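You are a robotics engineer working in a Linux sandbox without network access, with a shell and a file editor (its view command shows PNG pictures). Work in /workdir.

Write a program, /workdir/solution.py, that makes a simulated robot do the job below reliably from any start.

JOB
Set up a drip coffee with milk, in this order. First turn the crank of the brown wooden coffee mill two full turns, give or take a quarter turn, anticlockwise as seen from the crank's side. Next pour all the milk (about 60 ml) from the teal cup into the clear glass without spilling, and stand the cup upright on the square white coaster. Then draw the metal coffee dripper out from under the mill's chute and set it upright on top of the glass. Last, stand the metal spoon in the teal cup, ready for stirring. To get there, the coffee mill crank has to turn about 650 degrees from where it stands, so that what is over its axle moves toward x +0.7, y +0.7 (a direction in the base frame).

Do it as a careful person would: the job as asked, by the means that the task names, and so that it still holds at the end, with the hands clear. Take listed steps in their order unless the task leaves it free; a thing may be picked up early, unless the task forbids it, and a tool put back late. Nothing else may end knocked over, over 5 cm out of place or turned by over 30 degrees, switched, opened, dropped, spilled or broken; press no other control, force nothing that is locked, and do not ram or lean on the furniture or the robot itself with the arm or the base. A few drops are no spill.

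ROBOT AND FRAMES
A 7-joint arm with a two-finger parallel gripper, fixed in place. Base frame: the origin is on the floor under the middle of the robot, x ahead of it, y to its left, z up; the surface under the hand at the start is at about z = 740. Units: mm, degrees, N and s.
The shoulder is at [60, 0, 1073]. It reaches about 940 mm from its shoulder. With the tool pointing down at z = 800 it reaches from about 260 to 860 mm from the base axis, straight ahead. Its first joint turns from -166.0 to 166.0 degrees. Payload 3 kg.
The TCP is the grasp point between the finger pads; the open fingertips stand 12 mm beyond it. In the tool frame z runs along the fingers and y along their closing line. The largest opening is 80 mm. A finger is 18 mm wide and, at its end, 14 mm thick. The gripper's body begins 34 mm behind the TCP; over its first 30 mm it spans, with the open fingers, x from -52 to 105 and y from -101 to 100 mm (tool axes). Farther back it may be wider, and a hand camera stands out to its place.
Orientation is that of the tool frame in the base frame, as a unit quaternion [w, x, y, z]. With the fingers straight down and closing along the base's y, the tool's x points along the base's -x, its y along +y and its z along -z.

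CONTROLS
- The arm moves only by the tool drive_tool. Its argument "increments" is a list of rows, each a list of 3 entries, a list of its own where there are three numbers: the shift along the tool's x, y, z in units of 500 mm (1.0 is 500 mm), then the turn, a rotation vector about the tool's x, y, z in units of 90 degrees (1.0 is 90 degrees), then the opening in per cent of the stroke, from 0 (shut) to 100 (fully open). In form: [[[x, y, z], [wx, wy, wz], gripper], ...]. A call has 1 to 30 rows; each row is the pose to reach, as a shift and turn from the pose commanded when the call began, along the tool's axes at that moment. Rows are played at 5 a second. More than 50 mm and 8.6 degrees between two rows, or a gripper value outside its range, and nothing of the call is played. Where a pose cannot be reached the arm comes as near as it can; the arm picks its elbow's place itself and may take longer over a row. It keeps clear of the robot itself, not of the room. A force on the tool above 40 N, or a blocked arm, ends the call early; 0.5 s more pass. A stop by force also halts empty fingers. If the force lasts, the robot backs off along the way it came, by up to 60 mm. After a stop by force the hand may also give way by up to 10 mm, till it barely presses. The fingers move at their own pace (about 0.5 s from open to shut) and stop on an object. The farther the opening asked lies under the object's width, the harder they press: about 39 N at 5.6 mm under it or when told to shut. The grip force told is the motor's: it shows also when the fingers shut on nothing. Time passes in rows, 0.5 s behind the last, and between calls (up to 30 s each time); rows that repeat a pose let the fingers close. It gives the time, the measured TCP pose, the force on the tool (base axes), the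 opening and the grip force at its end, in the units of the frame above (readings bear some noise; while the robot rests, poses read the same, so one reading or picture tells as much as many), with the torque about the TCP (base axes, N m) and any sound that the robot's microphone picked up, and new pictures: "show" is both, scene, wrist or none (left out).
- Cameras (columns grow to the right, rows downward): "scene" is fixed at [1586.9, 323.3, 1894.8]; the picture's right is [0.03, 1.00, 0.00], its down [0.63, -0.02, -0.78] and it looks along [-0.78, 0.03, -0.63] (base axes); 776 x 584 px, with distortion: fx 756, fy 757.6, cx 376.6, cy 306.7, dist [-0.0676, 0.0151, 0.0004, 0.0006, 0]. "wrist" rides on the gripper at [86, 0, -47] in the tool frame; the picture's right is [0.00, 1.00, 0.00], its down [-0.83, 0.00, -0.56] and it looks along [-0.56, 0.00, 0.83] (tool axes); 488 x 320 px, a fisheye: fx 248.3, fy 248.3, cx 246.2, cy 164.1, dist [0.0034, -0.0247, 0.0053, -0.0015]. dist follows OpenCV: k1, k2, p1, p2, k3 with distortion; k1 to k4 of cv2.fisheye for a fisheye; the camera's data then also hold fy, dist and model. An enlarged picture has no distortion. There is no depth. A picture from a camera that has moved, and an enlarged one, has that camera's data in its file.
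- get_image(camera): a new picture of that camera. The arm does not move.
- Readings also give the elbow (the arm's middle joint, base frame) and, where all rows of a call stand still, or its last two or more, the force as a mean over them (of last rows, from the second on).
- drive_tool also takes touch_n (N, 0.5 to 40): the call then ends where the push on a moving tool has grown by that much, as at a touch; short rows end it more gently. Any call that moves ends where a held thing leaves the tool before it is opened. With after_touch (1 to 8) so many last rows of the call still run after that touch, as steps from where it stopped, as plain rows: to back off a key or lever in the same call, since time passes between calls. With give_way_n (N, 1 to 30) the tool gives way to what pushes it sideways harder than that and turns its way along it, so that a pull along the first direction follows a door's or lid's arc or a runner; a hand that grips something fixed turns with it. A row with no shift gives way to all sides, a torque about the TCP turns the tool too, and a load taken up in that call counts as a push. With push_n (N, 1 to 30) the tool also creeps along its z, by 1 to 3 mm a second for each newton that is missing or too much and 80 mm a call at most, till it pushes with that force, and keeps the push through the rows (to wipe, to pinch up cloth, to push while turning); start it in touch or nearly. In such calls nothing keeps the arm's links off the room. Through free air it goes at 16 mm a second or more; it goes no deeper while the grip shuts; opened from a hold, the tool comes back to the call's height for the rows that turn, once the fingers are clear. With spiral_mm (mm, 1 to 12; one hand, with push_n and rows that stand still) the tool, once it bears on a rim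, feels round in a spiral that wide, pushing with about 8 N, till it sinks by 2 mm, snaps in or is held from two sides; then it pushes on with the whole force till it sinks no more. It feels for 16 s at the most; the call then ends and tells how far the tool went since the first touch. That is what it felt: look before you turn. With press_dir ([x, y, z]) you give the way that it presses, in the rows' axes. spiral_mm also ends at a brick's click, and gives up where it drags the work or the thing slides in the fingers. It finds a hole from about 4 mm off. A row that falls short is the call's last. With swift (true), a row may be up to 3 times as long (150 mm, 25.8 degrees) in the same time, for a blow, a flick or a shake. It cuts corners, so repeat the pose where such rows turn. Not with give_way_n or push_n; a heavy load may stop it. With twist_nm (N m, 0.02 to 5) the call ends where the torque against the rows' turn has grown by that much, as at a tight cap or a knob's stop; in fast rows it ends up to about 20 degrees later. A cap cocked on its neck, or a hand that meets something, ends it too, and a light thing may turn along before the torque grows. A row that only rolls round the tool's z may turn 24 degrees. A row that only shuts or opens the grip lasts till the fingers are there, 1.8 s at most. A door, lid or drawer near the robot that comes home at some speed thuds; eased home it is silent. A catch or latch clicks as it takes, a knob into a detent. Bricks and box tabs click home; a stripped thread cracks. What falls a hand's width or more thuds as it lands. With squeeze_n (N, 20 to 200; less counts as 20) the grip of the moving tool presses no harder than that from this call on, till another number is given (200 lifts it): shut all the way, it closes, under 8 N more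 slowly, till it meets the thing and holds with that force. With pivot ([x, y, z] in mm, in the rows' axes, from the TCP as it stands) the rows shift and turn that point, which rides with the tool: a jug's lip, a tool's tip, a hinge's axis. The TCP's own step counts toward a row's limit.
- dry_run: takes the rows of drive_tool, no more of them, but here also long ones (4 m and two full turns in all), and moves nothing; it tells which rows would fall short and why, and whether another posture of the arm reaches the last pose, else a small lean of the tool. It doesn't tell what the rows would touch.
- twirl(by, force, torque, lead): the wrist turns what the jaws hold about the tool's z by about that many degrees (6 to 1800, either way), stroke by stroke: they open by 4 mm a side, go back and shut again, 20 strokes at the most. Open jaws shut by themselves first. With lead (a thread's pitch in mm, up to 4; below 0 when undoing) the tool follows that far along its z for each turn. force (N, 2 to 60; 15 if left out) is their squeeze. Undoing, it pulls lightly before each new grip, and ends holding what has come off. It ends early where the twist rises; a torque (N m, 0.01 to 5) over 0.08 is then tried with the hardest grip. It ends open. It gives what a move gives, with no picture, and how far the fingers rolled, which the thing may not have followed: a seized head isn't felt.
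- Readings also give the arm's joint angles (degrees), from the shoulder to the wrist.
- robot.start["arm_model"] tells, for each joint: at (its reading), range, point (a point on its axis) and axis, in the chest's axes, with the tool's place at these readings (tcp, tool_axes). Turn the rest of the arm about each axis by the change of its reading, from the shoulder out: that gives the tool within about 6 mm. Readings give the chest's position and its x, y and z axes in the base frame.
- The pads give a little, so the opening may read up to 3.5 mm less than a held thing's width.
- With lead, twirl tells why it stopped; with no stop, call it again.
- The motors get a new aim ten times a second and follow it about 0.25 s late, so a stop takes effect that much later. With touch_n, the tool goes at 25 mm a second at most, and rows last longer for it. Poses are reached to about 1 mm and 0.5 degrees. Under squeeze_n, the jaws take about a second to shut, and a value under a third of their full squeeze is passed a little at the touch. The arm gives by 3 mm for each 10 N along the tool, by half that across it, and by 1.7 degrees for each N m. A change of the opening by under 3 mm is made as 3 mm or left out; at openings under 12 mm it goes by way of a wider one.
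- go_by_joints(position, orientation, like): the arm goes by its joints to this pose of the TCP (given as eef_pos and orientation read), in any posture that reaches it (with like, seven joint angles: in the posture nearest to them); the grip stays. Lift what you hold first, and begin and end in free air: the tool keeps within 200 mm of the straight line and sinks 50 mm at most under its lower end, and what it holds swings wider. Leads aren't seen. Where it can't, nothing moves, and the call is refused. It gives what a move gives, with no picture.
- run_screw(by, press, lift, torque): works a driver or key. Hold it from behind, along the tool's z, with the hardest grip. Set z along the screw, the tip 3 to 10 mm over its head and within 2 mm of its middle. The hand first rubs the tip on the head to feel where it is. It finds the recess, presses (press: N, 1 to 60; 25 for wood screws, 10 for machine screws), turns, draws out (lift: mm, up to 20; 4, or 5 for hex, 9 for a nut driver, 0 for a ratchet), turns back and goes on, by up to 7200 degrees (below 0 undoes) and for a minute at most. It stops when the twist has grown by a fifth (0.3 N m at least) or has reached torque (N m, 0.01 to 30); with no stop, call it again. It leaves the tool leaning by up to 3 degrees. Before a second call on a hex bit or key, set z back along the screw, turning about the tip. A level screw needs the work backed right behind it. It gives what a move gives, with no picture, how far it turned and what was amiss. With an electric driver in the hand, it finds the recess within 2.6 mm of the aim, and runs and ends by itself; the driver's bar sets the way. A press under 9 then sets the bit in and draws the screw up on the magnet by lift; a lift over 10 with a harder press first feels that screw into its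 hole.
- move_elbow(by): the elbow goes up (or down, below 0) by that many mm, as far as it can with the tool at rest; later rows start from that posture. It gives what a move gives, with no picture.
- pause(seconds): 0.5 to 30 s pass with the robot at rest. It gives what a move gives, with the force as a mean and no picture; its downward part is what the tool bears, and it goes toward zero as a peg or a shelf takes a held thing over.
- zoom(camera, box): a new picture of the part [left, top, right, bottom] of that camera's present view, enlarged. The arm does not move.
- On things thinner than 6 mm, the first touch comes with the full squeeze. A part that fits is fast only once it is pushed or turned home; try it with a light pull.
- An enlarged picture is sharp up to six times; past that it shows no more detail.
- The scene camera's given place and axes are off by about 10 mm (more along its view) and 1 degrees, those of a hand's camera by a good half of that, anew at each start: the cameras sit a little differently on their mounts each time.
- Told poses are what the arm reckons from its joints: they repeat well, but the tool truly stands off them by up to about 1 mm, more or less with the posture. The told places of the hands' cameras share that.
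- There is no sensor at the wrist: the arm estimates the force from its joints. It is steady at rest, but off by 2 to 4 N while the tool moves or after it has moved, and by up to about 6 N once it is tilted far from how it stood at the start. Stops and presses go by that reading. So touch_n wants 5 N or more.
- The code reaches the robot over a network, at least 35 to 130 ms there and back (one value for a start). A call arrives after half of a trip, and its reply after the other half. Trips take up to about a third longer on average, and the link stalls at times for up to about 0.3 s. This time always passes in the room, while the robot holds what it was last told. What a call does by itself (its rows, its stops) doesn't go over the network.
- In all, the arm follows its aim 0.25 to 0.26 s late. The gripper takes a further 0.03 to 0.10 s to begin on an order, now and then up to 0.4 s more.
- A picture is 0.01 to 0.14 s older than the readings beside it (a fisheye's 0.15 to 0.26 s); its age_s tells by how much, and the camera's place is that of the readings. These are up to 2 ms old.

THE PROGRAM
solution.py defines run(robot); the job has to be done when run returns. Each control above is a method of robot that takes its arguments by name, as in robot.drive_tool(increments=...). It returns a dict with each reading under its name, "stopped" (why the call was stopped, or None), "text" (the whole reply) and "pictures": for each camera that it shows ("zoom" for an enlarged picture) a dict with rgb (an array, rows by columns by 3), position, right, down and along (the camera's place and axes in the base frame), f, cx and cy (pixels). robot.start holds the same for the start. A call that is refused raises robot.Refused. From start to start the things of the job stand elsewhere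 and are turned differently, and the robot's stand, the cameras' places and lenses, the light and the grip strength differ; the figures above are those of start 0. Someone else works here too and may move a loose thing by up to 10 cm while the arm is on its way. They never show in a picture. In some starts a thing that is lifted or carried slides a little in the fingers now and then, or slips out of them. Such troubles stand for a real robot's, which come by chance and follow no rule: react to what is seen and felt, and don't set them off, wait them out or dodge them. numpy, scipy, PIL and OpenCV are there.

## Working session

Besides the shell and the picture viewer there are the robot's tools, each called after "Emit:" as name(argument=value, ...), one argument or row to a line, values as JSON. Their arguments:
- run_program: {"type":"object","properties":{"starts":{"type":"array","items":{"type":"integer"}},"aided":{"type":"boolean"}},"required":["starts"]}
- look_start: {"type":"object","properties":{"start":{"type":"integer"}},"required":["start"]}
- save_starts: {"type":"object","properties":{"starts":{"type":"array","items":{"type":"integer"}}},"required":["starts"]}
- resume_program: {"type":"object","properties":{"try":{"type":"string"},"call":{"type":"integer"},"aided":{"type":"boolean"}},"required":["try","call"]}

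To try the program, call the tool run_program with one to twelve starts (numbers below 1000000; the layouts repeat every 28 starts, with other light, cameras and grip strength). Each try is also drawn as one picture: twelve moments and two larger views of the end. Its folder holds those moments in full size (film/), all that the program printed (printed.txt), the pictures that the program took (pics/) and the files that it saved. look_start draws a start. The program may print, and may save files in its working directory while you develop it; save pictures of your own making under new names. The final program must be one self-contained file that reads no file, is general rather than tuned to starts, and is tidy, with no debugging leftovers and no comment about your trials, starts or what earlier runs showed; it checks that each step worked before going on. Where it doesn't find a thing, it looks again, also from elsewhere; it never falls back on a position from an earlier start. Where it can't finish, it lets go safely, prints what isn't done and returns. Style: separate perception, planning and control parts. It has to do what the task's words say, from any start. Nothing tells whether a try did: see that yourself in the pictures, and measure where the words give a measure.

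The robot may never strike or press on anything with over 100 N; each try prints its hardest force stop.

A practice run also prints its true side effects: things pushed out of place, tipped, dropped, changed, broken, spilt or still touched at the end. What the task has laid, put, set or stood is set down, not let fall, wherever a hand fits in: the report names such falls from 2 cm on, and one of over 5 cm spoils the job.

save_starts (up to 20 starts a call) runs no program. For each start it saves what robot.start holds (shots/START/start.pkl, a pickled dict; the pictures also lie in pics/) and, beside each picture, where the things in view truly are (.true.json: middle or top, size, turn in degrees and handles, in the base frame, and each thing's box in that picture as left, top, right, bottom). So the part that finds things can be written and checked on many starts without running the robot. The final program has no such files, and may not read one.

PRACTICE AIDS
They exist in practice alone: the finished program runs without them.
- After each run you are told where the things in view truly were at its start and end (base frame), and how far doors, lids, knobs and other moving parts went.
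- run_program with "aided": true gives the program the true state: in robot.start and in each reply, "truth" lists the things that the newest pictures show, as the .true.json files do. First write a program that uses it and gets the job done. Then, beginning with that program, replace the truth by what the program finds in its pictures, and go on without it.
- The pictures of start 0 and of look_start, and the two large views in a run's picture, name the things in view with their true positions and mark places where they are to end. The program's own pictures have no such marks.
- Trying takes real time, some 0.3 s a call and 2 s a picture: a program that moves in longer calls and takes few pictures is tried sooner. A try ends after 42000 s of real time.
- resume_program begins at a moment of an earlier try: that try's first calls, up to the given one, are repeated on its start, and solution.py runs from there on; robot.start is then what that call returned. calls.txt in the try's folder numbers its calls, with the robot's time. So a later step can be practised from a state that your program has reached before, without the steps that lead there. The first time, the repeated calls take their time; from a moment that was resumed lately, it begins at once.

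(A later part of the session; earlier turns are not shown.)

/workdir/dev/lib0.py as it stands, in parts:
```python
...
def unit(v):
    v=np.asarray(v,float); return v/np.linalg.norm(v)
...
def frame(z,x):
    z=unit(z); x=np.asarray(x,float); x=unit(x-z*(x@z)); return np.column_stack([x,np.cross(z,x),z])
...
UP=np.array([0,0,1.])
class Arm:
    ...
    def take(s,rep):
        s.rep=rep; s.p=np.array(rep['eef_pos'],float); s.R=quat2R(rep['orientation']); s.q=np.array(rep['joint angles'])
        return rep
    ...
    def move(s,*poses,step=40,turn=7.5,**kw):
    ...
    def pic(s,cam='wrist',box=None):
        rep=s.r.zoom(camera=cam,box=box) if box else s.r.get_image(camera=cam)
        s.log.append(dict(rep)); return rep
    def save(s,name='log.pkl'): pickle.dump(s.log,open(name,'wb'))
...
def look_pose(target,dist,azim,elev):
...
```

View /workdir/pics/a.png

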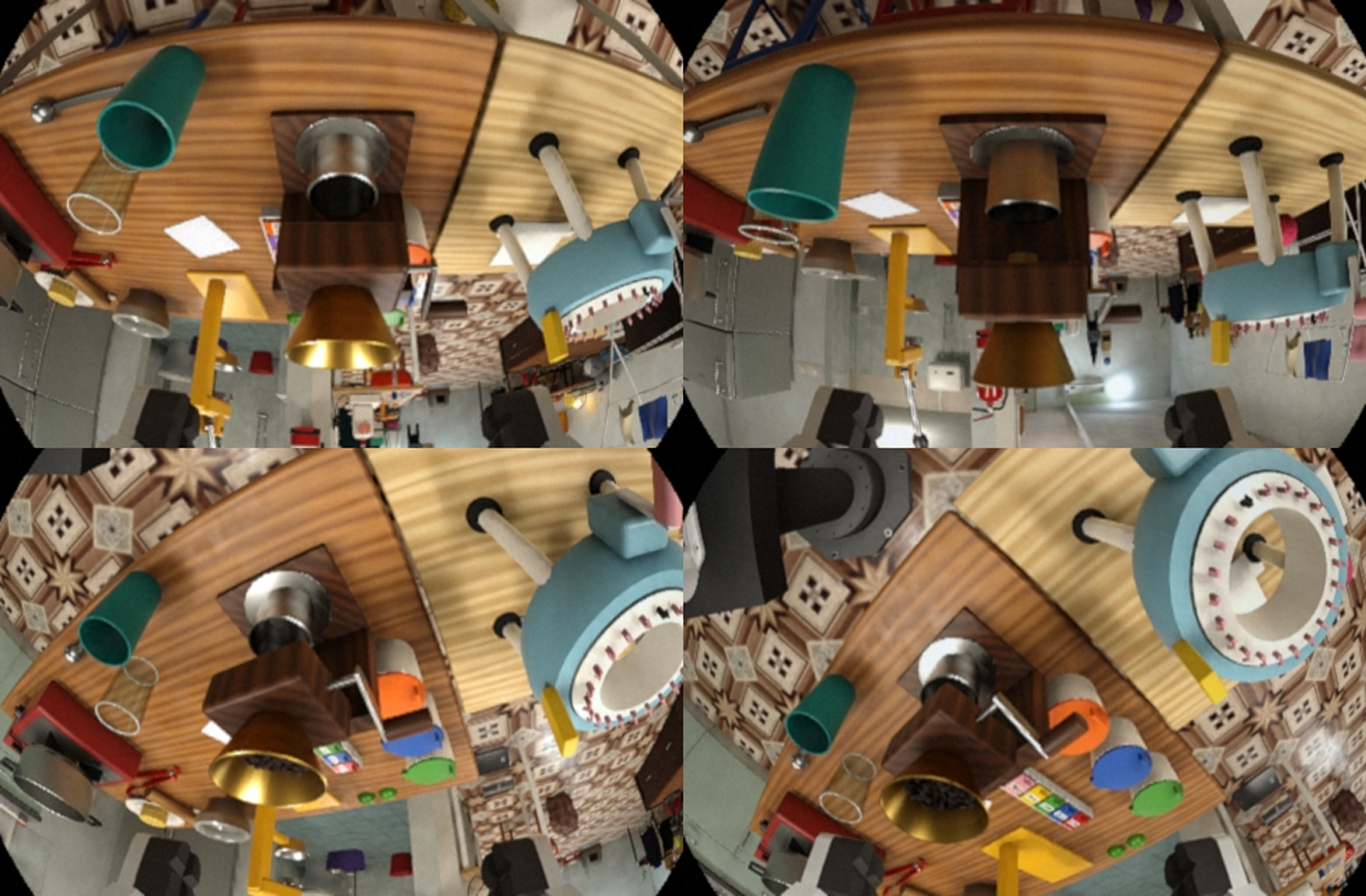

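```bash
cd /workdir; cat > dev/cam0.py <<'E'
import numpy as np, cv2
from scipy.spatial.transform import Rotation as Rot
from scipy.optimize import least_squares
class View:
    def __init__(s,pic,mount=None):
        s.rgb=pic['rgb']; s.h,s.w=s.rgb.shape[:2]
        s.p0=np.array(pic['position'],float)
        M=np.column_stack([pic['right'],pic['down'],pic['along']]); U,_,Vt=np.linalg.svd(M); s.R0=U@Vt
        s.f=np.array([pic['f'],pic.get('fy',pic['f'])]); s.c=np.array([pic['cx'],pic['cy']])
        s.model=pic.get('model'); s.dist=pic.get('dist'); s.set(np.zeros(6) if mount is None else mount)
    def set(s,m):
        s.p=s.p0+s.R0@m[:3]; s.R=s.R0@Rot.from_rotvec(m[3:6]).as_matrix()
    def project(s,X):
        Y=(np.asarray(X,float)-s.p)@s.R
        if s.model=='fisheye':
            r=np.hypot(Y[...,0],Y[...,1])+1e-9; t=np.arctan2(r,Y[...,2]); k=s.dist; t2=t*t
            xy=Y[...,:2]*(t*(1+t2*(k[0]+t2*(k[1]+t2*(k[2]+t2*k[3]))))/r)[...,None]
        else:
            xy=Y[...,:2]/Y[...,2:]
            if s.model=='radial':
                k1,k2,p1,p2,k3=s.dist; x,y=xy[...,0],xy[...,1]; r2=x*x+y*y; g=1+r2*(k1+r2*(k2+r2*k3))
                xy=np.stack([x*g+2*p1*x*y+p2*(r2+2*x*x),y*g+p1*(r2+2*y*y)+2*p2*x*y],-1)
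        return xy*s.f+s.c
    def local(s,uv):
        uv=np.asarray(uv,float).reshape(-1,1,2); K=np.array([[s.f[0],0,s.c[0]],[0,s.f[1],s.c[1]],[0,0,1]])
        if s.model=='fisheye': xy=cv2.fisheye.undistortPoints(uv,K,np.array(s.dist))
        else: xy=cv2.undistortPoints(uv,K,np.array(s.dist) if s.model else None)
        d=np.c_[xy.reshape(-1,2),np.ones(len(xy))]; return d/np.linalg.norm(d,axis=1)[:,None]
    def rays(s,uv): return s.local(uv)@s.R.T
    def on_z(s,uv,z):
        d=s.rays(uv); return s.p+d*((z-s.p[2])/d[:,2])[:,None]
def tri(obs):
    A=np.zeros((3,3)); b=np.zeros(3)
    for v,uv in obs:
        d=v.rays([uv])[0]; P=np.eye(3)-np.outer(d,d); A+=P; b+=P@v.p
    X=np.linalg.solve(A,b); return X,[np.round(v.project(X)-uv,1) for v,uv in obs]
def calibrate(views):
    sift=cv2.SIFT_create(contrastThreshold=0.02,enable_precise_upscale=True); F=[]
    for v in views:
        k,d=sift.detectAndCompute(cv2.cvtColor(v.rgb,cv2.COLOR_RGB2GRAY),None); F.append((v.local([x.pt for x in k]),d))
    I=[];J=[];A=[];B=[]
    for i in range(len(views)):
        for j in range(i):
            if np.linalg.norm(views[i].p0-views[j].p0)<20: continue
            for m,n in cv2.BFMatcher().knnMatch(F[i][1],F[j][1],k=2):
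                if m.distance<0.8*n.distance: I.append(i);J.append(j);A.append(F[i][0][m.queryIdx]);B.append(F[j][0][m.trainIdx])
    I,J,A,B=map(np.array,(I,J,A,B))
    def res(m):
        for v in views: v.set(m)
        P=np.array([v.p for v in views]); R=np.array([v.R for v in views])
        a=np.einsum('nij,nj->ni',R[I],A); b=np.einsum('nij,nj->ni',R[J],B); t=P[J]-P[I]; t/=np.linalg.norm(t,axis=1)[:,None]
        na,nb=np.cross(t,a),np.cross(t,b)
        return (na*b).sum(1)/np.sqrt((na**2).sum(1)+(nb**2).sum(1))*400
    m=np.zeros(6); keep=np.abs(res(m))<12
    for sc in (3,1,.4):
        r=least_squares(lambda m:np.r_[res(m)[keep],m[:3]/5*.3,m[3:]/.01*.3],m,loss='cauchy',f_scale=sc,x_scale=[1,1,1,.002,.002,.002]); m=r.x
    e=res(m); cov=np.linalg.inv(r.jac.T@r.jac)*.4**2
    print(len(I),keep.sum(),(abs(e)<1).sum(),np.median(abs(e[abs(e)<2])),'m',np.round(m[:3],2),np.round(np.degrees(m[3:]),3),'sd',np.round(np.sqrt(np.diag(cov))*[1,1,1,57,57,57],2))
    return m
E
cd dev; python3 - <<'E'
import pickle,time
from cam0 import *
L=pickle.load(open('../runs/004_start0/log.pkl','rb'))
Z=[View(r['pictures']['zoom']) for r in L if 'zoom' in r['pictures']]
W=[View(r['pictures']['wrist']) for r in L if 'wrist' in r['pictures']]
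t=time.time()
calibrate(Z); calibrate(W); calibrate(Z+W); print(time.time()-t)
E
```

```text
1512 676 353 0.4072909376528482 m [ 0.77 -5.91 14.16] [ 0.152  0.448 -0.191] sd [0.54 0.69 0.48 0.1  0.08 0.05]
1833 678 353 0.4736537095641446 m [ 3.94 -4.06  7.17] [-0.63  -0.068  0.665] sd [0.44 1.1  1.49 0.05 0.06 0.05]
5823 2171 928 0.6686004023645528 m [ 0.62 -4.17 12.73] [-0.01   0.394  0.135] sd [0.34 0.39 0.4  0.03 0.05 0.04]
5.593914031982422
```

```bash
cd /workdir; cat > dev/explore2.py <<'E'
def run(robot):
    a=Arm(robot)
    T={t['name']:t for t in robot.start['truth']}
    H=np.array(T['coffee mill hopper']['pivot'])*[1,1,0]; u=unit([1,-1,0]); v=unit([1,1,0])
    def M(x,y,z): return H+u*x+v*y+UP*z
    for tgt,dist,az,el in [(M(200,50,740),480,35,75),(M(200,50,740),480,-15,75),(M(200,50,740),480,85,75),(M(250,50,740),480,35,55),(M(250,50,740),480,35,95),
          (M(400,50,740),480,0,60),(M(0,50,740),480,60,60),(M(-200,50,850),400,90,55),(M(-50,0,870),260,45,50),(M(-50,0,870),260,45,80),(M(-50,0,870),260,-10,50),(M(0,0,830),300,45,25),(M(0,0,830),300,100,35)]:
        p,R=look_pose(tgt,dist,az,el)
        print('goal',p)
        a.move((p,R))
        r=a.take(robot.pause(seconds=0.5)); print('  after',np.round(a.p-p,1),np.round(np.degrees(Rot.from_matrix(a.R@R.T).as_rotvec()),2))
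        r=a.take(robot.pause(seconds=0.5)); print('  after',np.round(a.p-p,1),np.round(np.degrees(Rot.from_matrix(a.R@R.T).as_rotvec()),2))
        a.pic('wrist'); a.pic('wrist',[124,44,364,284])
    a.pic('scene')
    a.save()
E
cat dev/lib0.py dev/explore2.py > solution.py
```

```text
(no output)
```

Emit:
run_program(
  starts=[6],
  aided=true,
)

```text
start 6: the program crashed; ended at 0 s after 0 calls; force stops 0; side effects: none; picture: runs/005_start6/film.png
truly, at the start (base frame, mm): coffee mill crank middle [240.0, 595.0, 897.0], turned to 70.0 degrees (shut 0.0, open 360.0); tooth mug middle [520.0, 216.0, 790.0], turned -31.0 degrees; glass middle [473.0, 363.0, 788.0], turned 5.0 degrees; blank coaster middle [566.0, 501.0, 742.0], turned -143.0 degrees; coffee dripper middle [269.0, 495.0, 782.0], turned -45.0 degrees; spoon middle [410.0, 212.0, 745.0], turned -45.0 degrees; noodle pot middle [721.0, 99.0, 880.0], turned 45.0 degrees
truly, at the end (base frame, mm): coffee mill crank middle [240.0, 595.0, 897.0], turned to 70.0 degrees (shut 0.0, open 360.0); tooth mug middle [520.0, 216.0, 790.0], turned -31.0 degrees; glass middle [473.0, 363.0, 788.0], turned 5.0 degrees; blank coaster middle [566.0, 501.0, 742.0], turned -143.0 degrees; coffee dripper middle [269.0, 495.0, 782.0], turned -45.0 degrees; spoon middle [410.0, 212.0, 745.0], turned -45.0 degrees; noodle pot middle [721.0, 99.0, 880.0], turned 45.0 degrees
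truly, parts that move: coffee mill crank turns from 0 (shut) to 360 (open) degrees: 70 at the start, 70 to 70 on the way, 70 at the end
Traceback (most recent call last):
  File "solution.py", line 58, in run
    H=np.array(T['coffee mill hopper']['pivot'])*[1,1,0]; u=unit([1,-1,0]); v=unit([1,1,0])
               ~^^^^^^^^^^^^^^^^^^^^^^
KeyError: 'coffee mill hopper'
```

```bash
cd /workdir; sed -i "s/H=np.array(T\['coffee mill hopper'\]\['pivot'\])\*\[1,1,0\]/H=np.array(T['coffee dripper']['centre'])*[1,1,0]+[10.6,10.6,0]/" dev/explore2.py; cat dev/lib0.py dev/explore2.py > solution.py
```

```text
(no output)
```

Emit:
run_program(
  starts=[6],
  aided=true,
)

```text
start 6: the program ran to its end; ended at 60 s after 66 calls; force stops 0; side effects: none; picture: runs/006_start6/film.png
truly, at the start (base frame, mm): coffee mill crank middle [240.0, 595.0, 897.0], turned to 70.0 degrees (shut 0.0, open 360.0); tooth mug middle [520.0, 216.0, 790.0], turned -31.0 degrees; glass middle [473.0, 363.0, 788.0], turned 5.0 degrees; blank coaster middle [566.0, 501.0, 742.0], turned -143.0 degrees; coffee dripper middle [269.0, 495.0, 782.0], turned -45.0 degrees; spoon middle [410.0, 212.0, 745.0], turned -45.0 degrees; noodle pot middle [721.0, 99.0, 880.0], turned 45.0 degrees
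truly, at the end (base frame, mm): coffee mill crank middle [240.0, 595.0, 897.0], turned to 70.0 degrees (shut 0.0, open 360.0); tooth mug middle [520.0, 216.0, 790.0], turned -31.0 degrees; glass middle [473.0, 363.0, 788.0], turned 5.0 degrees; blank coaster middle [566.0, 501.0, 742.0], turned -143.0 degrees; coffee dripper middle [269.0, 495.0, 782.0], turned -45.0 degrees; spoon middle [410.0, 212.0, 745.0], turned -45.0 degrees; coffee mill hopper middle [279.0, 506.0, 930.0], turned to 0.0 degrees (shut 0.0, open 5.0); coffee mill middle [281.0, 507.0, 822.0], turned -45.0 degrees; sunday lid middle [406.0, 524.0, 764.0], turned to -0.0 degrees (shut 0.0, open 95.0); vitamin tablet middle [409.0, 522.0, 746.0], turned -135.0 degrees; saturday lid middle [430.0, 548.0, 764.0], turned to -0.0 degrees (shut 0.0, open 95.0); vitamin tablet middle [433.0, 546.0, 746.0], turned -135.0 degrees; sugar pot lid middle [310.0, 638.0, 807.0], turned to -0.0 degrees (shut 0.0, open 100.0); friday lid middle [454.0, 572.0, 764.0], turned to -0.0 degrees (shut 0.0, open 95.0); vitamin tablet middle [457.0, 570.0, 746.0], turned -135.0 degrees; sugar pot middle [311.0, 636.0, 771.0], turned -135.0 degrees
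truly, parts that move: coffee mill crank turns from 0 (shut) to 360 (open) degrees: 70 at the start, 70 to 70 on the way, 70 at the end; coffee mill hopper turns from 0 (shut) to 5 (open) degrees: 0 at the start, 0 to 0 on the way, 0 at the end; sunday lid turns from 0 (shut) to 95 (open) degrees: -0 at the start, -0 to -0 on the way, -0 at the end; saturday lid turns from 0 (shut) to 95 (open) degrees: -0 at the start, -0 to -0 on the way, -0 at the end; lime press lever turns from 0 (shut) to 63 (open) degrees: -0 at the start, -0 to -0 on the way, -0 at the end; friday lid turns from 0 (shut) to 95 (open) degrees: -0 at the start, -0 to -0 on the way, -0 at the end; lime press ram slides from 0 (shut) to 49 (open) mm: -0 at the start, -0 to -0 on the way, -0 at the end; sugar pot lid turns from 0 (shut) to 100 (open) degrees: -0 at the start, -0 to -0 on the way, -0 at the end
 0.  -0.7] [-0.1   0.01  0.15]
goal [ 337.22933781  255.99469097 1087.5042046 ]
t 17.0 at [ 337.8  256.  1087.6] err 0.6 0.6 q [ 21.3 -33.6  19.3 147.2  12.   64.3  -2. ] F [0.0, -1.0, 0.2]
  after [0.6 0.1 0.4] [ 0.22 -0.02 -0.3 ]
  after [0.6 0.1 0.4] [ 0.22 -0.02 -0.3 ]
goal [ 556.35123873  409.42549778 1127.44174236]
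t 21.7 at [ 534.9  395.6 1123. ] err 25.9 3.7 q [ 31.7  51.8  20.7  31.4 -10.6 133.5   9.9] F [0.1, -0.6, -0.3]
  after [-21.8 -13.6  -4.1] [ 2.1  -2.93  0.19]
  after [-21.8 -13.6  -4.1] [ 2.1  -2.93  0.19]
goal [ 440.18980203  258.11262658 1102.62054931]
t 26.4 at [ 440.6  257.8 1102.5] err 0.5 0.3 q [ 13.2 -15.3  18.6 129.    7.5  69.3  28.5] F [-0.4, 0.7, 0.1]
  after [ 0.5 -0.  -0.3] [-0.12  0.23 -0.22]
  after [ 0.5 -0.  -0.3] [-0.12  0.23 -0.22]
goal [ 236.15121431  404.46259114 1102.62054931]
t 31.1 at [ 234.7  404.  1102.2] err 1.6 0.7 q [ 33.8 -20.4  29.9 131.8  10.1  70.5  -2.1] F [-0.2, -1.1, -0.6]
  after [-1.  -0.8 -0.4] [-0.08 -0.34 -0.19]
  after [-1.  -0.8 -0.4] [-0.08 -0.34 -0.19]
goal [ 173.53398282  539.64984436 1131.97204105]
t 35.2 at [ 172.4  540.1 1132.3] err 1.3 0.3 q [ 39.6  -2.6  37.9 112.    2.   69.1 -13.4] F [-0.9, -1.1, -0.4]
  after [-0.7  0.6  0.4] [0.02 0.08 0.16]
  after [-0.7  0.6  0.4] [0.02 0.08 0.16]
goal [ 189.96081617  486.67149429 1031.21336557]
t 39.5 at [ 190.6  486.2 1030.8] err 0.9 0.3 q [ 35.9  -9.4  39.2 134.7   4.2  47.4  27.2] F [0.2, -0.3, 0.9]
  after [ 0.6 -0.3 -0.3] [0.13 0.09 0.23]
  after [ 0.6 -0.3 -0.2] [0.13 0.09 0.23]
goal [ 254.23100436  550.94168248 1047.99934476]
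t 43.4 at [ 254.3  551.4 1048.2] err 0.5 0.3 q [37.7 25.6 36.4 90.2 -3.7 90.1 29.6] F [-1.1, -1.8, -0.2]
  after [-0.3 -0.3 -0.2] [ 0.1  -0.2   0.12]
  after [-0.3 -0.3 -0.1] [ 0.1  -0.2   0.12]
goal [ 168.64200429  554.28612724 1031.21336557]
t 48.1 at [ 168.1  554.9 1032. ] err 1.1 0.6 q [ 47.1   6.5  34.4 117.8 -11.4  57.6  98. ] F [0.1, -0.8, 0.1]
  after [-0.2  0.7  0.5] [-0.03  0.12 -0.45]
  after [-0.2  0.7  0.5] [-0.03  0.12 -0.45]
goal [156.59147769 382.59147769 960.56969907]
t 52.8 at [157.6 382.2 960.9] err 1.1 0.3 q [ 46.4 -25.7  31.2 170.  -28.1   6.6  59.9] F [-0.9, 0.2, -1.3]
  after [ 1.  -0.1  0.2] [-0.05  0.07  0.15]
  after [ 1.  -0.2  0.3] [-0.05  0.07  0.15]
goal [305.4118087  359.21395857 988.7939446 ]
t 57.4 at [305.3 358.8 987.7] err 1.2 0.3 q [101.9 -27.4 -53.5 156.1 -11.8  27.8 -41.4] F [-0.4, 0.7, -0.5]
  after [-0.1 -0.3 -1. ] [ 0.15 -0.1   0.04]
  after [-0.1 -0.3 -1. ] [ 0.15 -0.1   0.04]
```

```bash
cd /workdir/dev; python3 - <<'E'
import pickle,time
from cam0 import *
L=pickle.load(open('../runs/006_start6/log.pkl','rb'))
Z=[View(r['pictures']['zoom']) for r in L if 'zoom' in r['pictures']]
W=[View(r['pictures']['wrist']) for r in L if 'wrist' in r['pictures']]
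t=time.time()
calibrate(Z[:5]); calibrate(W[:5]); calibrate(Z[5:]); calibrate(W[5:]);calibrate(W); m=calibrate(Z); print(time.time()-t)
I=[w.rgb for w in W[:9]]
cv2.imwrite('../pics/a.png',np.vstack([np.hstack(I[i:i+3]) for i in (0,3,6)])[...,::-1])
E
```

```text
1793 1233 931 0.23162361082438176 m [ 0.06 -0.71 -1.95] [0.132 0.392 0.241] sd [0.39 0.38 0.73 0.04 0.04 0.13]
3588 1994 1518 0.2273252761709623 m [ 0.24  0.04 -4.81] [0.086 0.483 0.269] sd [0.18 0.24 0.98 0.01 0.02 0.02]
2659 1074 736 0.274298794863306 m [ 1.02  0.28 -3.32] [0.178 0.247 0.233] sd [0.13 0.25 0.35 0.03 0.02 0.02]
6537 2777 1937 0.28394101370085195 m [ 0.81 -0.2  -2.53] [0.064 0.36  0.319] sd [0.09 0.21 0.23 0.01 0.01 0.01]
20646 9133 6567 0.27447297320215214 m [ 0.55 -0.13 -2.76] [0.075 0.442 0.254] sd [0.06 0.1  0.12 0.01 0.01 0.01]
8003 3434 2381 0.24173187520754738 m [ 0.02 -0.32 -2.43] [0.171 0.403 0.181] sd [0.11 0.16 0.14 0.02 0.01 0.01]
18.751405000686646
```

View /workdir/pics/a.png

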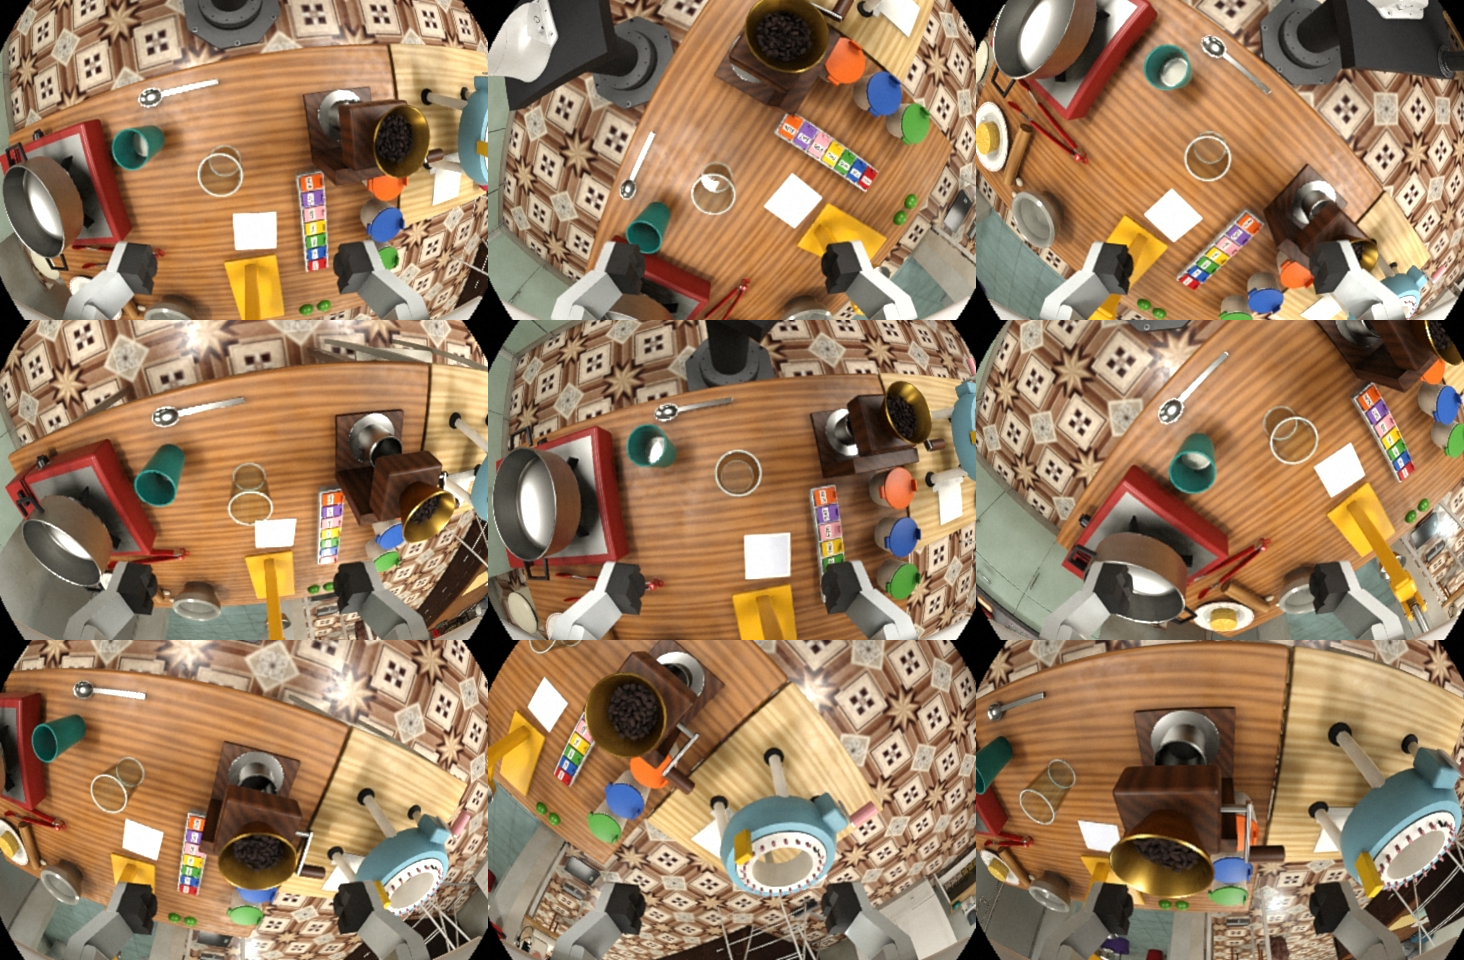

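```bash
cd /workdir/dev; cat > geo1.py <<'E'
import pickle
from cam0 import *
L=pickle.load(open('../runs/006_start6/log.pkl','rb'))
m=np.r_[0.3,-0.2,-2.6,np.radians([0.13,0.42,0.22])]
Z=[View(r['pictures']['zoom'],m) for r in L if 'zoom' in r['pictures']]
W=[View(r['pictures']['wrist'],m) for r in L if 'wrist' in r['pictures']]
H=np.array([279.3,505.7,0]); A=np.array([[1,1,0],[-1,1,0],[0,0,2**.5]])/2**.5
def M(X): return H+np.asarray(X,float)@A.T
def Minv(X): return (np.asarray(X)-H)@A
def box(x0,x1,y0,y1,z0,z1):
    P=[]
    for z in (z0,z1): P.append(np.array([[x0,y0,z],[x1,y0,z],[x1,y1,z],[x0,y1,z],[x0,y0,z]]))
    for x in (x0,x1):
        for y in (y0,y1): P.append(np.array([[x,y,z0],[x,y,z1]]))
    return P
def circ(x,y,z,r):
    t=np.linspace(0,2*np.pi,49); return [np.c_[x+r*np.cos(t),y+r*np.sin(t),z+0*t]]
def circu(x,y,z,r):
    t=np.linspace(0,2*np.pi,49); return [np.c_[x+0*t,y+r*np.cos(t),z+r*np.sin(t)]]
def dens(P): return np.vstack([np.linspace(a,b,8) for a,b in zip(P[:-1],P[1:])])
def draw(v,PL,k=1.5,tf=M,gamma=0.7):
    im=cv2.resize((255*(v.rgb[...,::-1]/255.)**gamma).astype(np.uint8),None,fx=k,fy=k,interpolation=cv2.INTER_CUBIC)
    for P in PL:
        uv=(v.project(tf(dens(P)))+.5)*k-.5
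        if np.abs(uv).max()<5000: cv2.polylines(im,[np.round(uv*16).astype(np.int32)],False,(0,255,0),1,cv2.LINE_AA,4)
    return im
if __name__=='__main__':
    s,c=np.sin(np.radians(70)),np.cos(np.radians(70))
    PL=box(-70,70,-65,70,740,752)+box(-60,60,50,70,752,860)+box(-45,45,-45,45,860,905)+circ(0,0,954,45)+circ(0,-15,752,50)+circ(0,-15,812,32)
    PL+=[np.array([[-45,-5,882],[-70,-5,882],[-70,-5+55*s,882+55*c],[-125,-5+55*s,882+55*c]])]
    I=[draw(Z[i],PL) for i in (8,10,11,12)]
    cv2.imwrite('../pics/a.png',np.vstack([np.hstack(I[:2]),np.hstack(I[2:])]))
E
python3 geo1.py
```

```text
(no output)
```

View /workdir/pics/a.png

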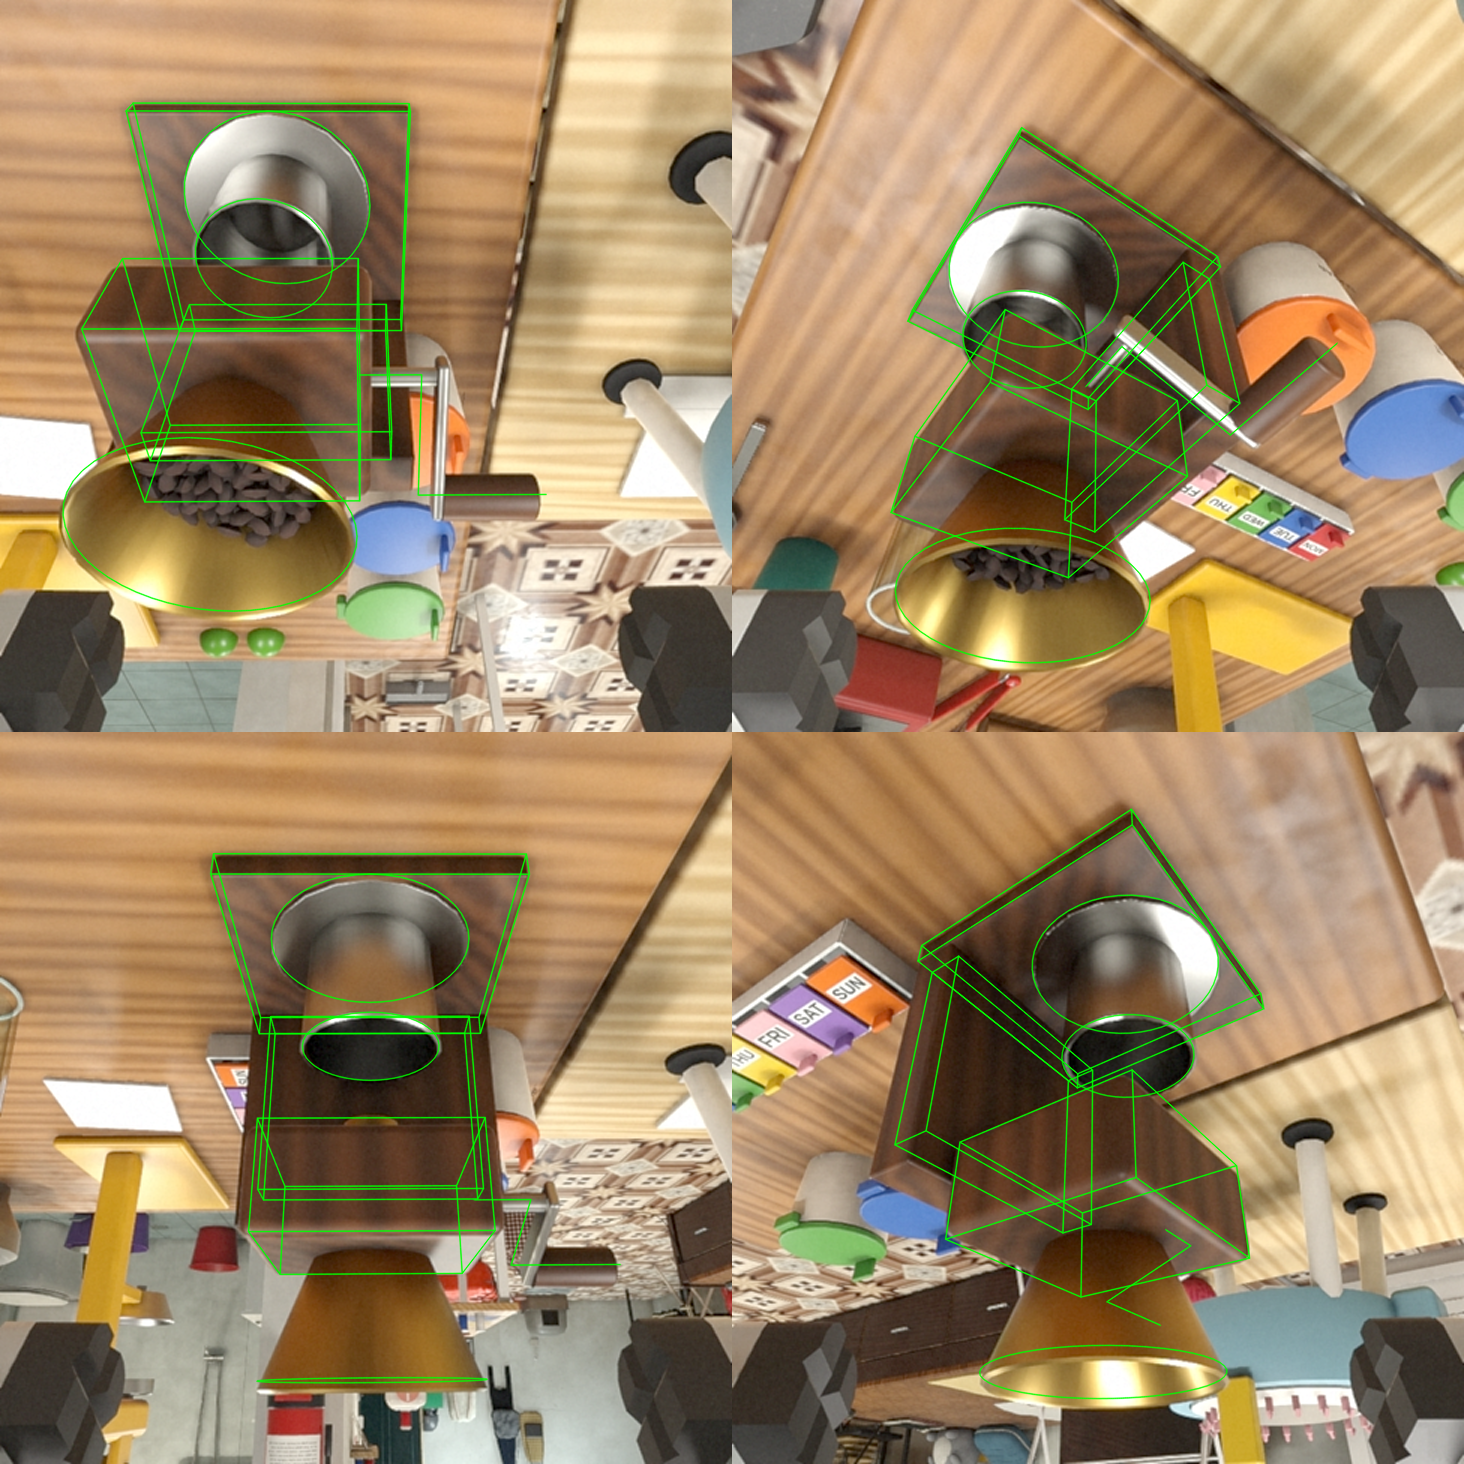

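```bash
cd /workdir/dev; cat > geo2.py <<'E'
from geo1 import *
def T(name,*obs):
    X,e=tri([(Z[i],(np.array(uv,float)+.5)/1.5-.5) for i,uv in obs]); print(name,np.round(Minv(X),1),e)
T('knob end',(8,(539,497)),(10,(593,357)),(11,(617,536)))
T('knob start',(8,(446,497)),(11,(535,536)))
T('axle head',(8,(372,379)),(11,(503,474)))
T('axle arm',(8,(437,379)),(11,(545,474)))
T('hopper right',(8,(357,540)),(11,(488,655)))
s,c=np.sin(np.radians(70)),np.cos(np.radians(70))
PL=box(-70,70,-65,70,740,752)+box(-70,70,48,70,752,872)+box(-48,48,-45,45,864,905)+circ(0,0,957,45)+circ(0,0,905,22)+circ(0,-15,755,50)+circ(0,-15,812,32)+circ(0,-15,755,31)
PL+=box(-79,-75,-5,-5,882,882)+circu(-79,-5+55*s,882+55*c,9)+circu(-119,-5+55*s,882+55*c,9)+circu(-79,-5,882,8)+circu(-75,-5,882,8)
I=[draw(Z[i],PL,gamma=.55) for i in (9,10,11,12)]
cv2.imwrite('../pics/a.png',np.vstack([np.hstack(I[:2]),np.hstack(I[2:])]))
E
python3 geo2.py
```

```text
knob end [-120.9   44.2  904.2] [array([ 0.1, -0.3]), array([ 0.4, -2.5]), array([-1.4,  1.3])]
knob start [-81.9  46.1 902.7] [array([ 0., -0.]), array([-0.,  0.])]
axle head [-53.5  -8.6 887. ] [array([ 5.4, -2. ]), array([-5.1,  1.5])]
axle arm [-76.   -5.3 885.2] [array([-0.,  0.]), array([ 0., -0.])]
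hopper right [-45.4  -2.  956.9] [array([ 0.4, -0.2]), array([-0.3,  0.1])]
```

View /workdir/pics/a.png

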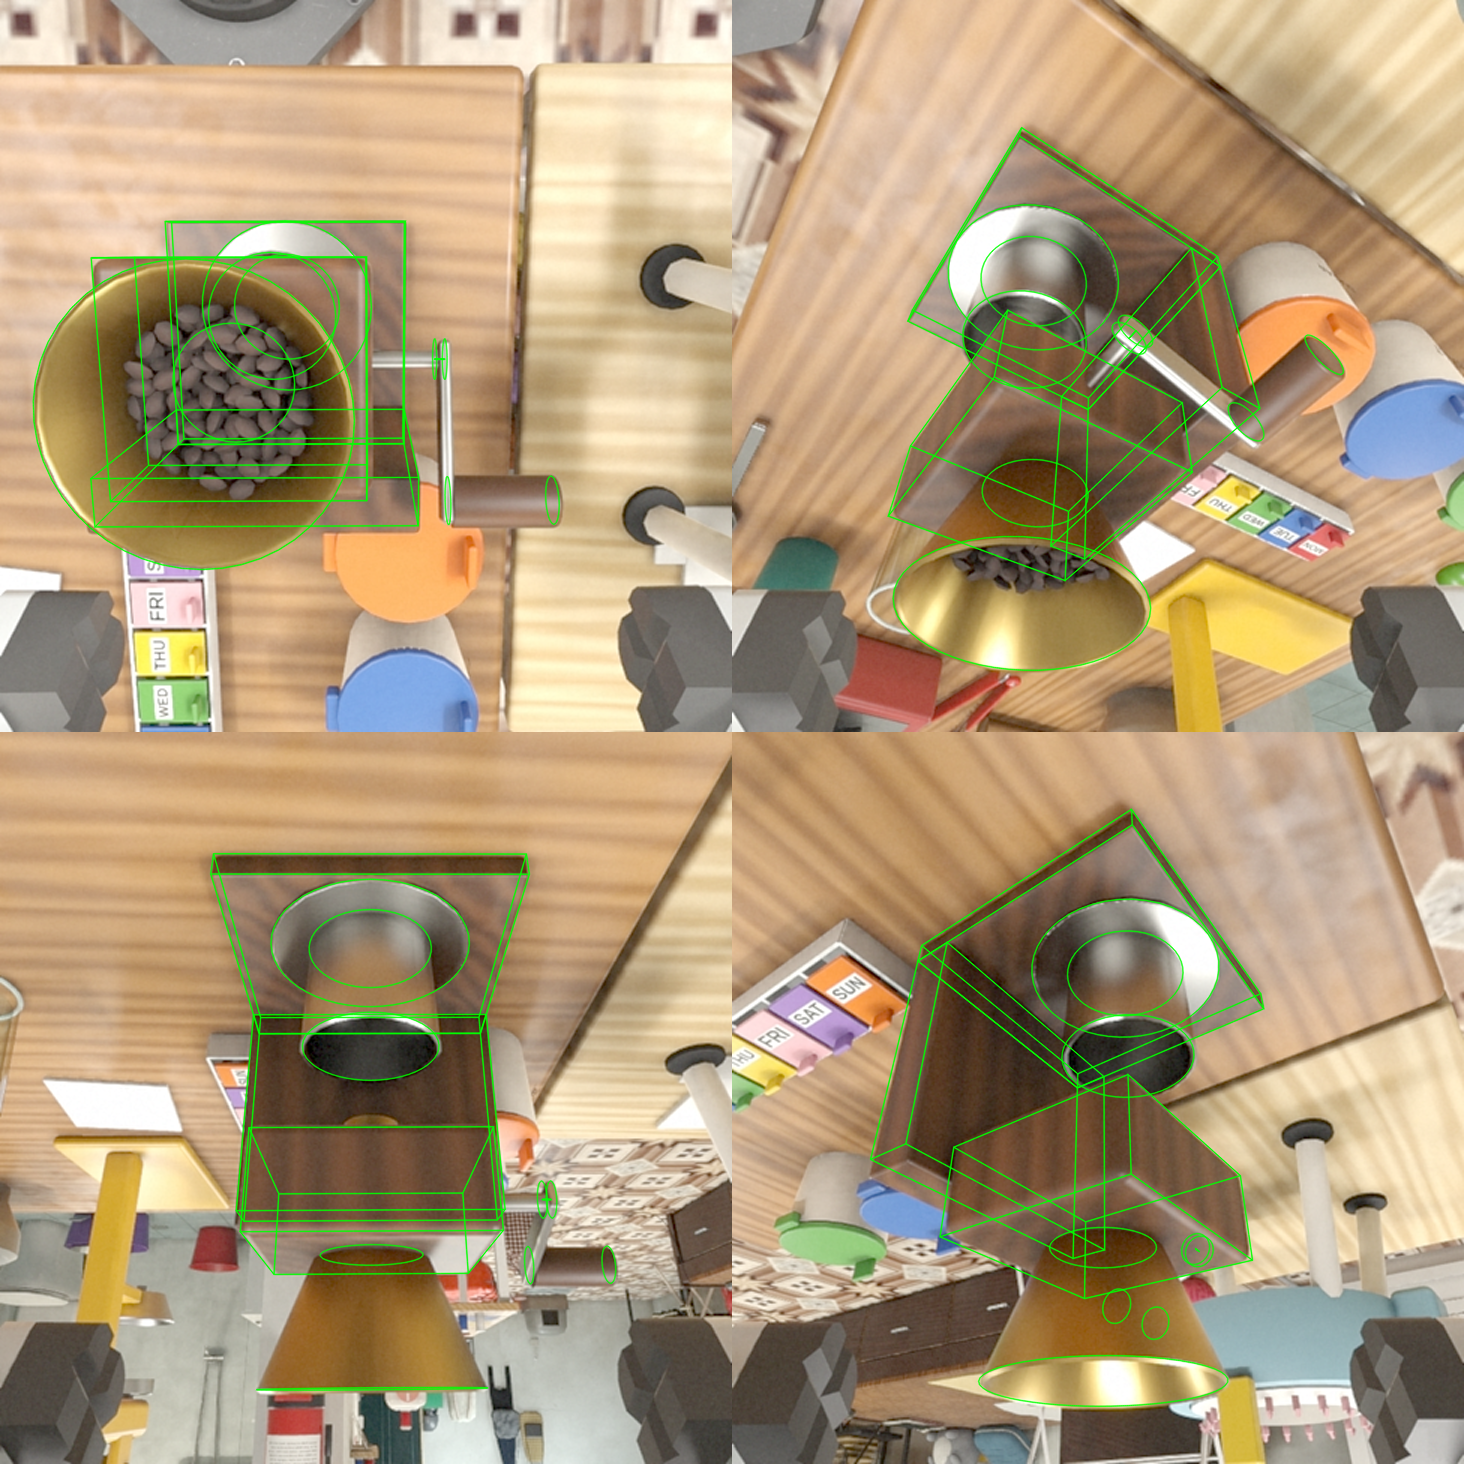

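```bash
cd /workdir; cat > dev/explore3.py <<'E'
def run(robot):
    a=Arm(robot)
    H=np.array([279.3,505.7,0]); u=unit([1,-1,0]); v=unit([1,1,0])
    def M(x,y,z): return H+u*x+v*y+UP*z
    sc=robot.start['pictures']['scene']
    def spix(X):
        d=np.asarray(X)-sc['position']; return np.array([sc['cx']+sc['f']*(d@sc['right'])/(d@sc['along']),sc['cy']+sc['f']*(d@sc['down'])/(d@sc['along'])])
    for tgt,dist,az,el in [(M(-190,30,880),330,45,20),(M(-190,30,880),300,45,50),(M(-190,30,880),280,45,88),(M(-190,30,880),300,100,60)]:
        p,R=look_pose(tgt,dist,az,el)
        a.move((p,R))
        a.take(robot.pause(seconds=0.5))
        a.pic('wrist'); a.pic('wrist',[124,44,364,284])
    P=np.array([400,330,1120.])
    h=sc['position']-P; h[2]=0; h=unit(h); side=np.cross(UP,h)
    al=unit(P-sc['position']); dn=unit(-UP+al*al[2])
    for z,x in [(dn,side),(dn,-al),(dn,-side)]:
        a.move((P,frame(z,x))); a.take(robot.pause(seconds=0.5))
        c=spix(P-90*z); w=150
        a.pic('scene',[int(max(0,c[0]-w)),int(max(0,c[1]-w)),int(c[0]+w),int(c[1]+w)]); a.log[-1]['pose']=(a.p,a.R,a.q)
    a.save()
E
cat dev/lib0.py dev/explore3.py > solution.py; python3 - <<'E'
import pickle,numpy as np
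for s in (0,6,28,34,26,54):
    try:
        sc=pickle.load(open(f'/workdir/shots/{s}/start.pkl','rb'))['pictures']['scene']
    except: continue
    for P in ([400,330,1120.],[400,330,1000.]):
        d=np.array(P)-sc['position']; print(s,sc['cx']+sc['f']*(d@sc['right'])/(d@sc['along']),sc['cy']+sc['f']*(d@sc['down'])/(d@sc['along']),np.linalg.norm(d))
E
```

```text
0 358.7349445383976 227.2519095777302 1417.424262526926
0 359.64629763621343 278.67990562200055 1486.4197051976942
6 412.6328979361324 167.67872150169603 689.2885825254905
6 408.814424363486 262.9388277844953 756.6919782844271
28 393.28792032825015 162.728044205778 670.7917336998124
28 391.54142623206786 260.8056197345932 733.5949495464101
34 411.31889721887967 164.80696334491736 700.0587189657736
34 408.2098056955769 268.3940611469128 754.1261234037712
26 382.0726187510018 184.9114372779281 661.8167268965028
26 381.46292044980964 266.8316562393257 729.7515878708316
```

```bash
cd /workdir; sed -i 's/P=np.array(\[400,330,1120.\])/P=np.array([420,320,1040.])/' dev/explore3.py; cat dev/lib0.py dev/explore3.py > solution.py
```

```text
(no output)
```

Emit:
run_program(
  starts=[6],
)

```text
start 6: the program ran to its end; ended at 30 s after 26 calls; force stops 0; side effects: none; picture: runs/007_start6/film.png
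truly, at the start (base frame, mm): coffee mill crank middle [240.0, 595.0, 897.0], turned to 70.0 degrees (shut 0.0, open 360.0); tooth mug middle [520.0, 216.0, 790.0], turned -31.0 degrees; glass middle [473.0, 363.0, 788.0], turned 5.0 degrees; blank coaster middle [566.0, 501.0, 742.0], turned -143.0 degrees; coffee dripper middle [269.0, 495.0, 782.0], turned -45.0 degrees; spoon middle [410.0, 212.0, 745.0], turned -45.0 degrees; noodle pot middle [721.0, 99.0, 880.0], turned 45.0 degrees
truly, at the end (base frame, mm): coffee mill crank middle [240.0, 595.0, 897.0], turned to 70.0 degrees (shut 0.0, open 360.0); tooth mug middle [520.0, 216.0, 790.0], turned -31.0 degrees; glass middle [473.0, 363.0, 788.0], turned 5.0 degrees; blank coaster middle [566.0, 501.0, 742.0], turned -143.0 degrees; coffee dripper middle [269.0, 495.0, 782.0], turned -45.0 degrees; spoon middle [410.0, 212.0, 745.0], turned -45.0 degrees; coffee mill hopper middle [279.0, 506.0, 930.0], turned to 0.0 degrees (shut 0.0, open 5.0); coffee mill middle [281.0, 507.0, 822.0], turned -45.0 degrees; sunday lid middle [406.0, 524.0, 764.0], turned to -0.0 degrees (shut 0.0, open 95.0); vitamin tablet middle [409.0, 522.0, 746.0], turned -135.0 degrees; saturday lid middle [430.0, 548.0, 764.0], turned to -0.0 degrees (shut 0.0, open 95.0); vitamin tablet middle [433.0, 546.0, 746.0], turned -135.0 degrees; friday lid middle [454.0, 572.0, 764.0], turned to -0.0 degrees (shut 0.0, open 95.0); vitamin tablet middle [457.0, 570.0, 746.0], turned -135.0 degrees; thursday lid middle [479.0, 596.0, 764.0], turned to -0.0 degrees (shut 0.0, open 95.0); pill box middle [481.0, 594.0, 750.0], turned -135.0 degrees
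truly, parts that move: coffee mill crank turns from 0 (shut) to 360 (open) degrees: 70 at the start, 70 to 70 on the way, 70 at the end; knitting machine crank turns from 0 (shut) to 360 (open) degrees: 0 at the start, 0 to 0 on the way, 0 at the end; knitting machine needle three slides from 0 (shut) to 24 (open) mm: -0 at the start, -0 to -0 on the way, -0 at the end; knitting machine needle four slides from 0 (shut) to 24 (open) mm: -0 at the start, -0 to -0 on the way, -0 at the end; knitting machine needle one slides from 0 (shut) to 24 (open) mm: -0 at the start, -0 to -0 on the way, -0 at the end; knitting machine needle five slides from 0 (shut) to 24 (open) mm: -0 at the start, -0 to -0 on the way, -0 at the end; knitting machine needle twenty-two slides from 0 (shut) to 24 (open) mm: -0 at the start, -0 to -0 on the way, -0 at the end; knitting machine needle twenty-one slides from 0 (shut) to 24 (open) mm: -0 at the start, -0 to -0 on the way, -0 at the end
t 4.3 at [  15.3  510.2 1004.4] err 1.0 0.2 q [ 26.7 -23.   72.6 145.5 -20.1  22.2  74.2] F [0.0, 0.9, -0.6]
t 6.9 at [  94.8  588.9 1072.6] err 1.3 0.1 q [ 28.3  10.   62.1 113.  -15.2  58.9  52.2] F [-0.9, 0.1, -1.0]
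t 10.1 at [ 180.5  674.3 1073.6] err 18.7 5.0 q [ 59.4  58.6  46.3  35.1 -19.7 115.4  44.1] F [-0.9, -1.3, -0.4]
t 13.5 at [ 178.3  594.7 1086.3] err 0.6 0.4 q [ 20.7  27.1  69.5  98.8 -26.8  77.2  -3.9] F [-0.3, 0.5, -0.4]
t 20.3 at [ 420.1  319.6 1040.3] err 0.5 0.2 q [ -48.4   46.1  111.1  139.1  -80.2   84.7 -152.1] F [-1.8, 0.0, -1.2]
t 24.4 at [ 420.1  319.5 1040.3] err 0.6 0.3 q [-51.4  41.2 112.2 139.3 -77.4  80.  -62.9] F [-2.1, -1.5, -1.4]
t 28.9 at [ 420.2  319.8 1039.4] err 0.7 0.4 q [-56.   35.1 114.4 139.9 -74.2  73.7  26.2] F [-1.1, -0.5, -1.2]
```

```bash
cd /workdir/dev; cat > geo3.py <<'E'
from geo1 import *
from lib0 import quat2R
L3=pickle.load(open('../runs/007_start6/log.pkl','rb'))
Z3=[View(r['pictures']['zoom'],m) for r in L3[:8] if 'zoom' in r['pictures']]
W3=[View(r['pictures']['wrist'],m) for r in L3[:8] if 'wrist' in r['pictures']]
S3=[(View(r['pictures']['zoom']),r['pose']) for r in L3[8:]]
if __name__=='__main__':
    for p in [(96,695),(113,699),(78,696),(129,707),(62,702),(141,720),(48,713),(150,735),(1,666)]: print(np.round(Minv([*p,915])),end=' ')
    kx,ky=-312,55
    PL=circ(kx,ky,915,68)+circ(kx,ky,850,110)+circ(kx,ky,895,110)+box(-225,-210,45,65,895,950)
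    I=[draw(Z3[i],PL,gamma=.8) for i in range(4)]
    cv2.imwrite('../pics/a.png',np.vstack([np.hstack(I[:2]),np.hstack(I[2:])]))
    I=[]
    for v,(p,R,q) in S3:
        I.append(draw(v,box(-52,105,-101,100,-64,-34)+box(-9,9,40,54,-34,12)+box(-9,9,-54,-40,-34,12),k=1,tf=lambda X:p+X@R.T,gamma=1))
    print([i.shape for i in I])
    cv2.imwrite('../pics/b.png',np.hstack([cv2.resize(i,(660,660)) for i in I]))
E
python3 geo3.py
```

```text
[-263.    4.  915.] [-254.   19.  915.] [-277.   -8.  915.] [-249.   36.  915.] [-292.  -15.  915.] [-249.   54.  915.] [-310.  -17.  915.] [-254.   71.  915.] [-310.  -83.  915.] [(584, 776, 3), (584, 776, 3), (584, 776, 3)]
```

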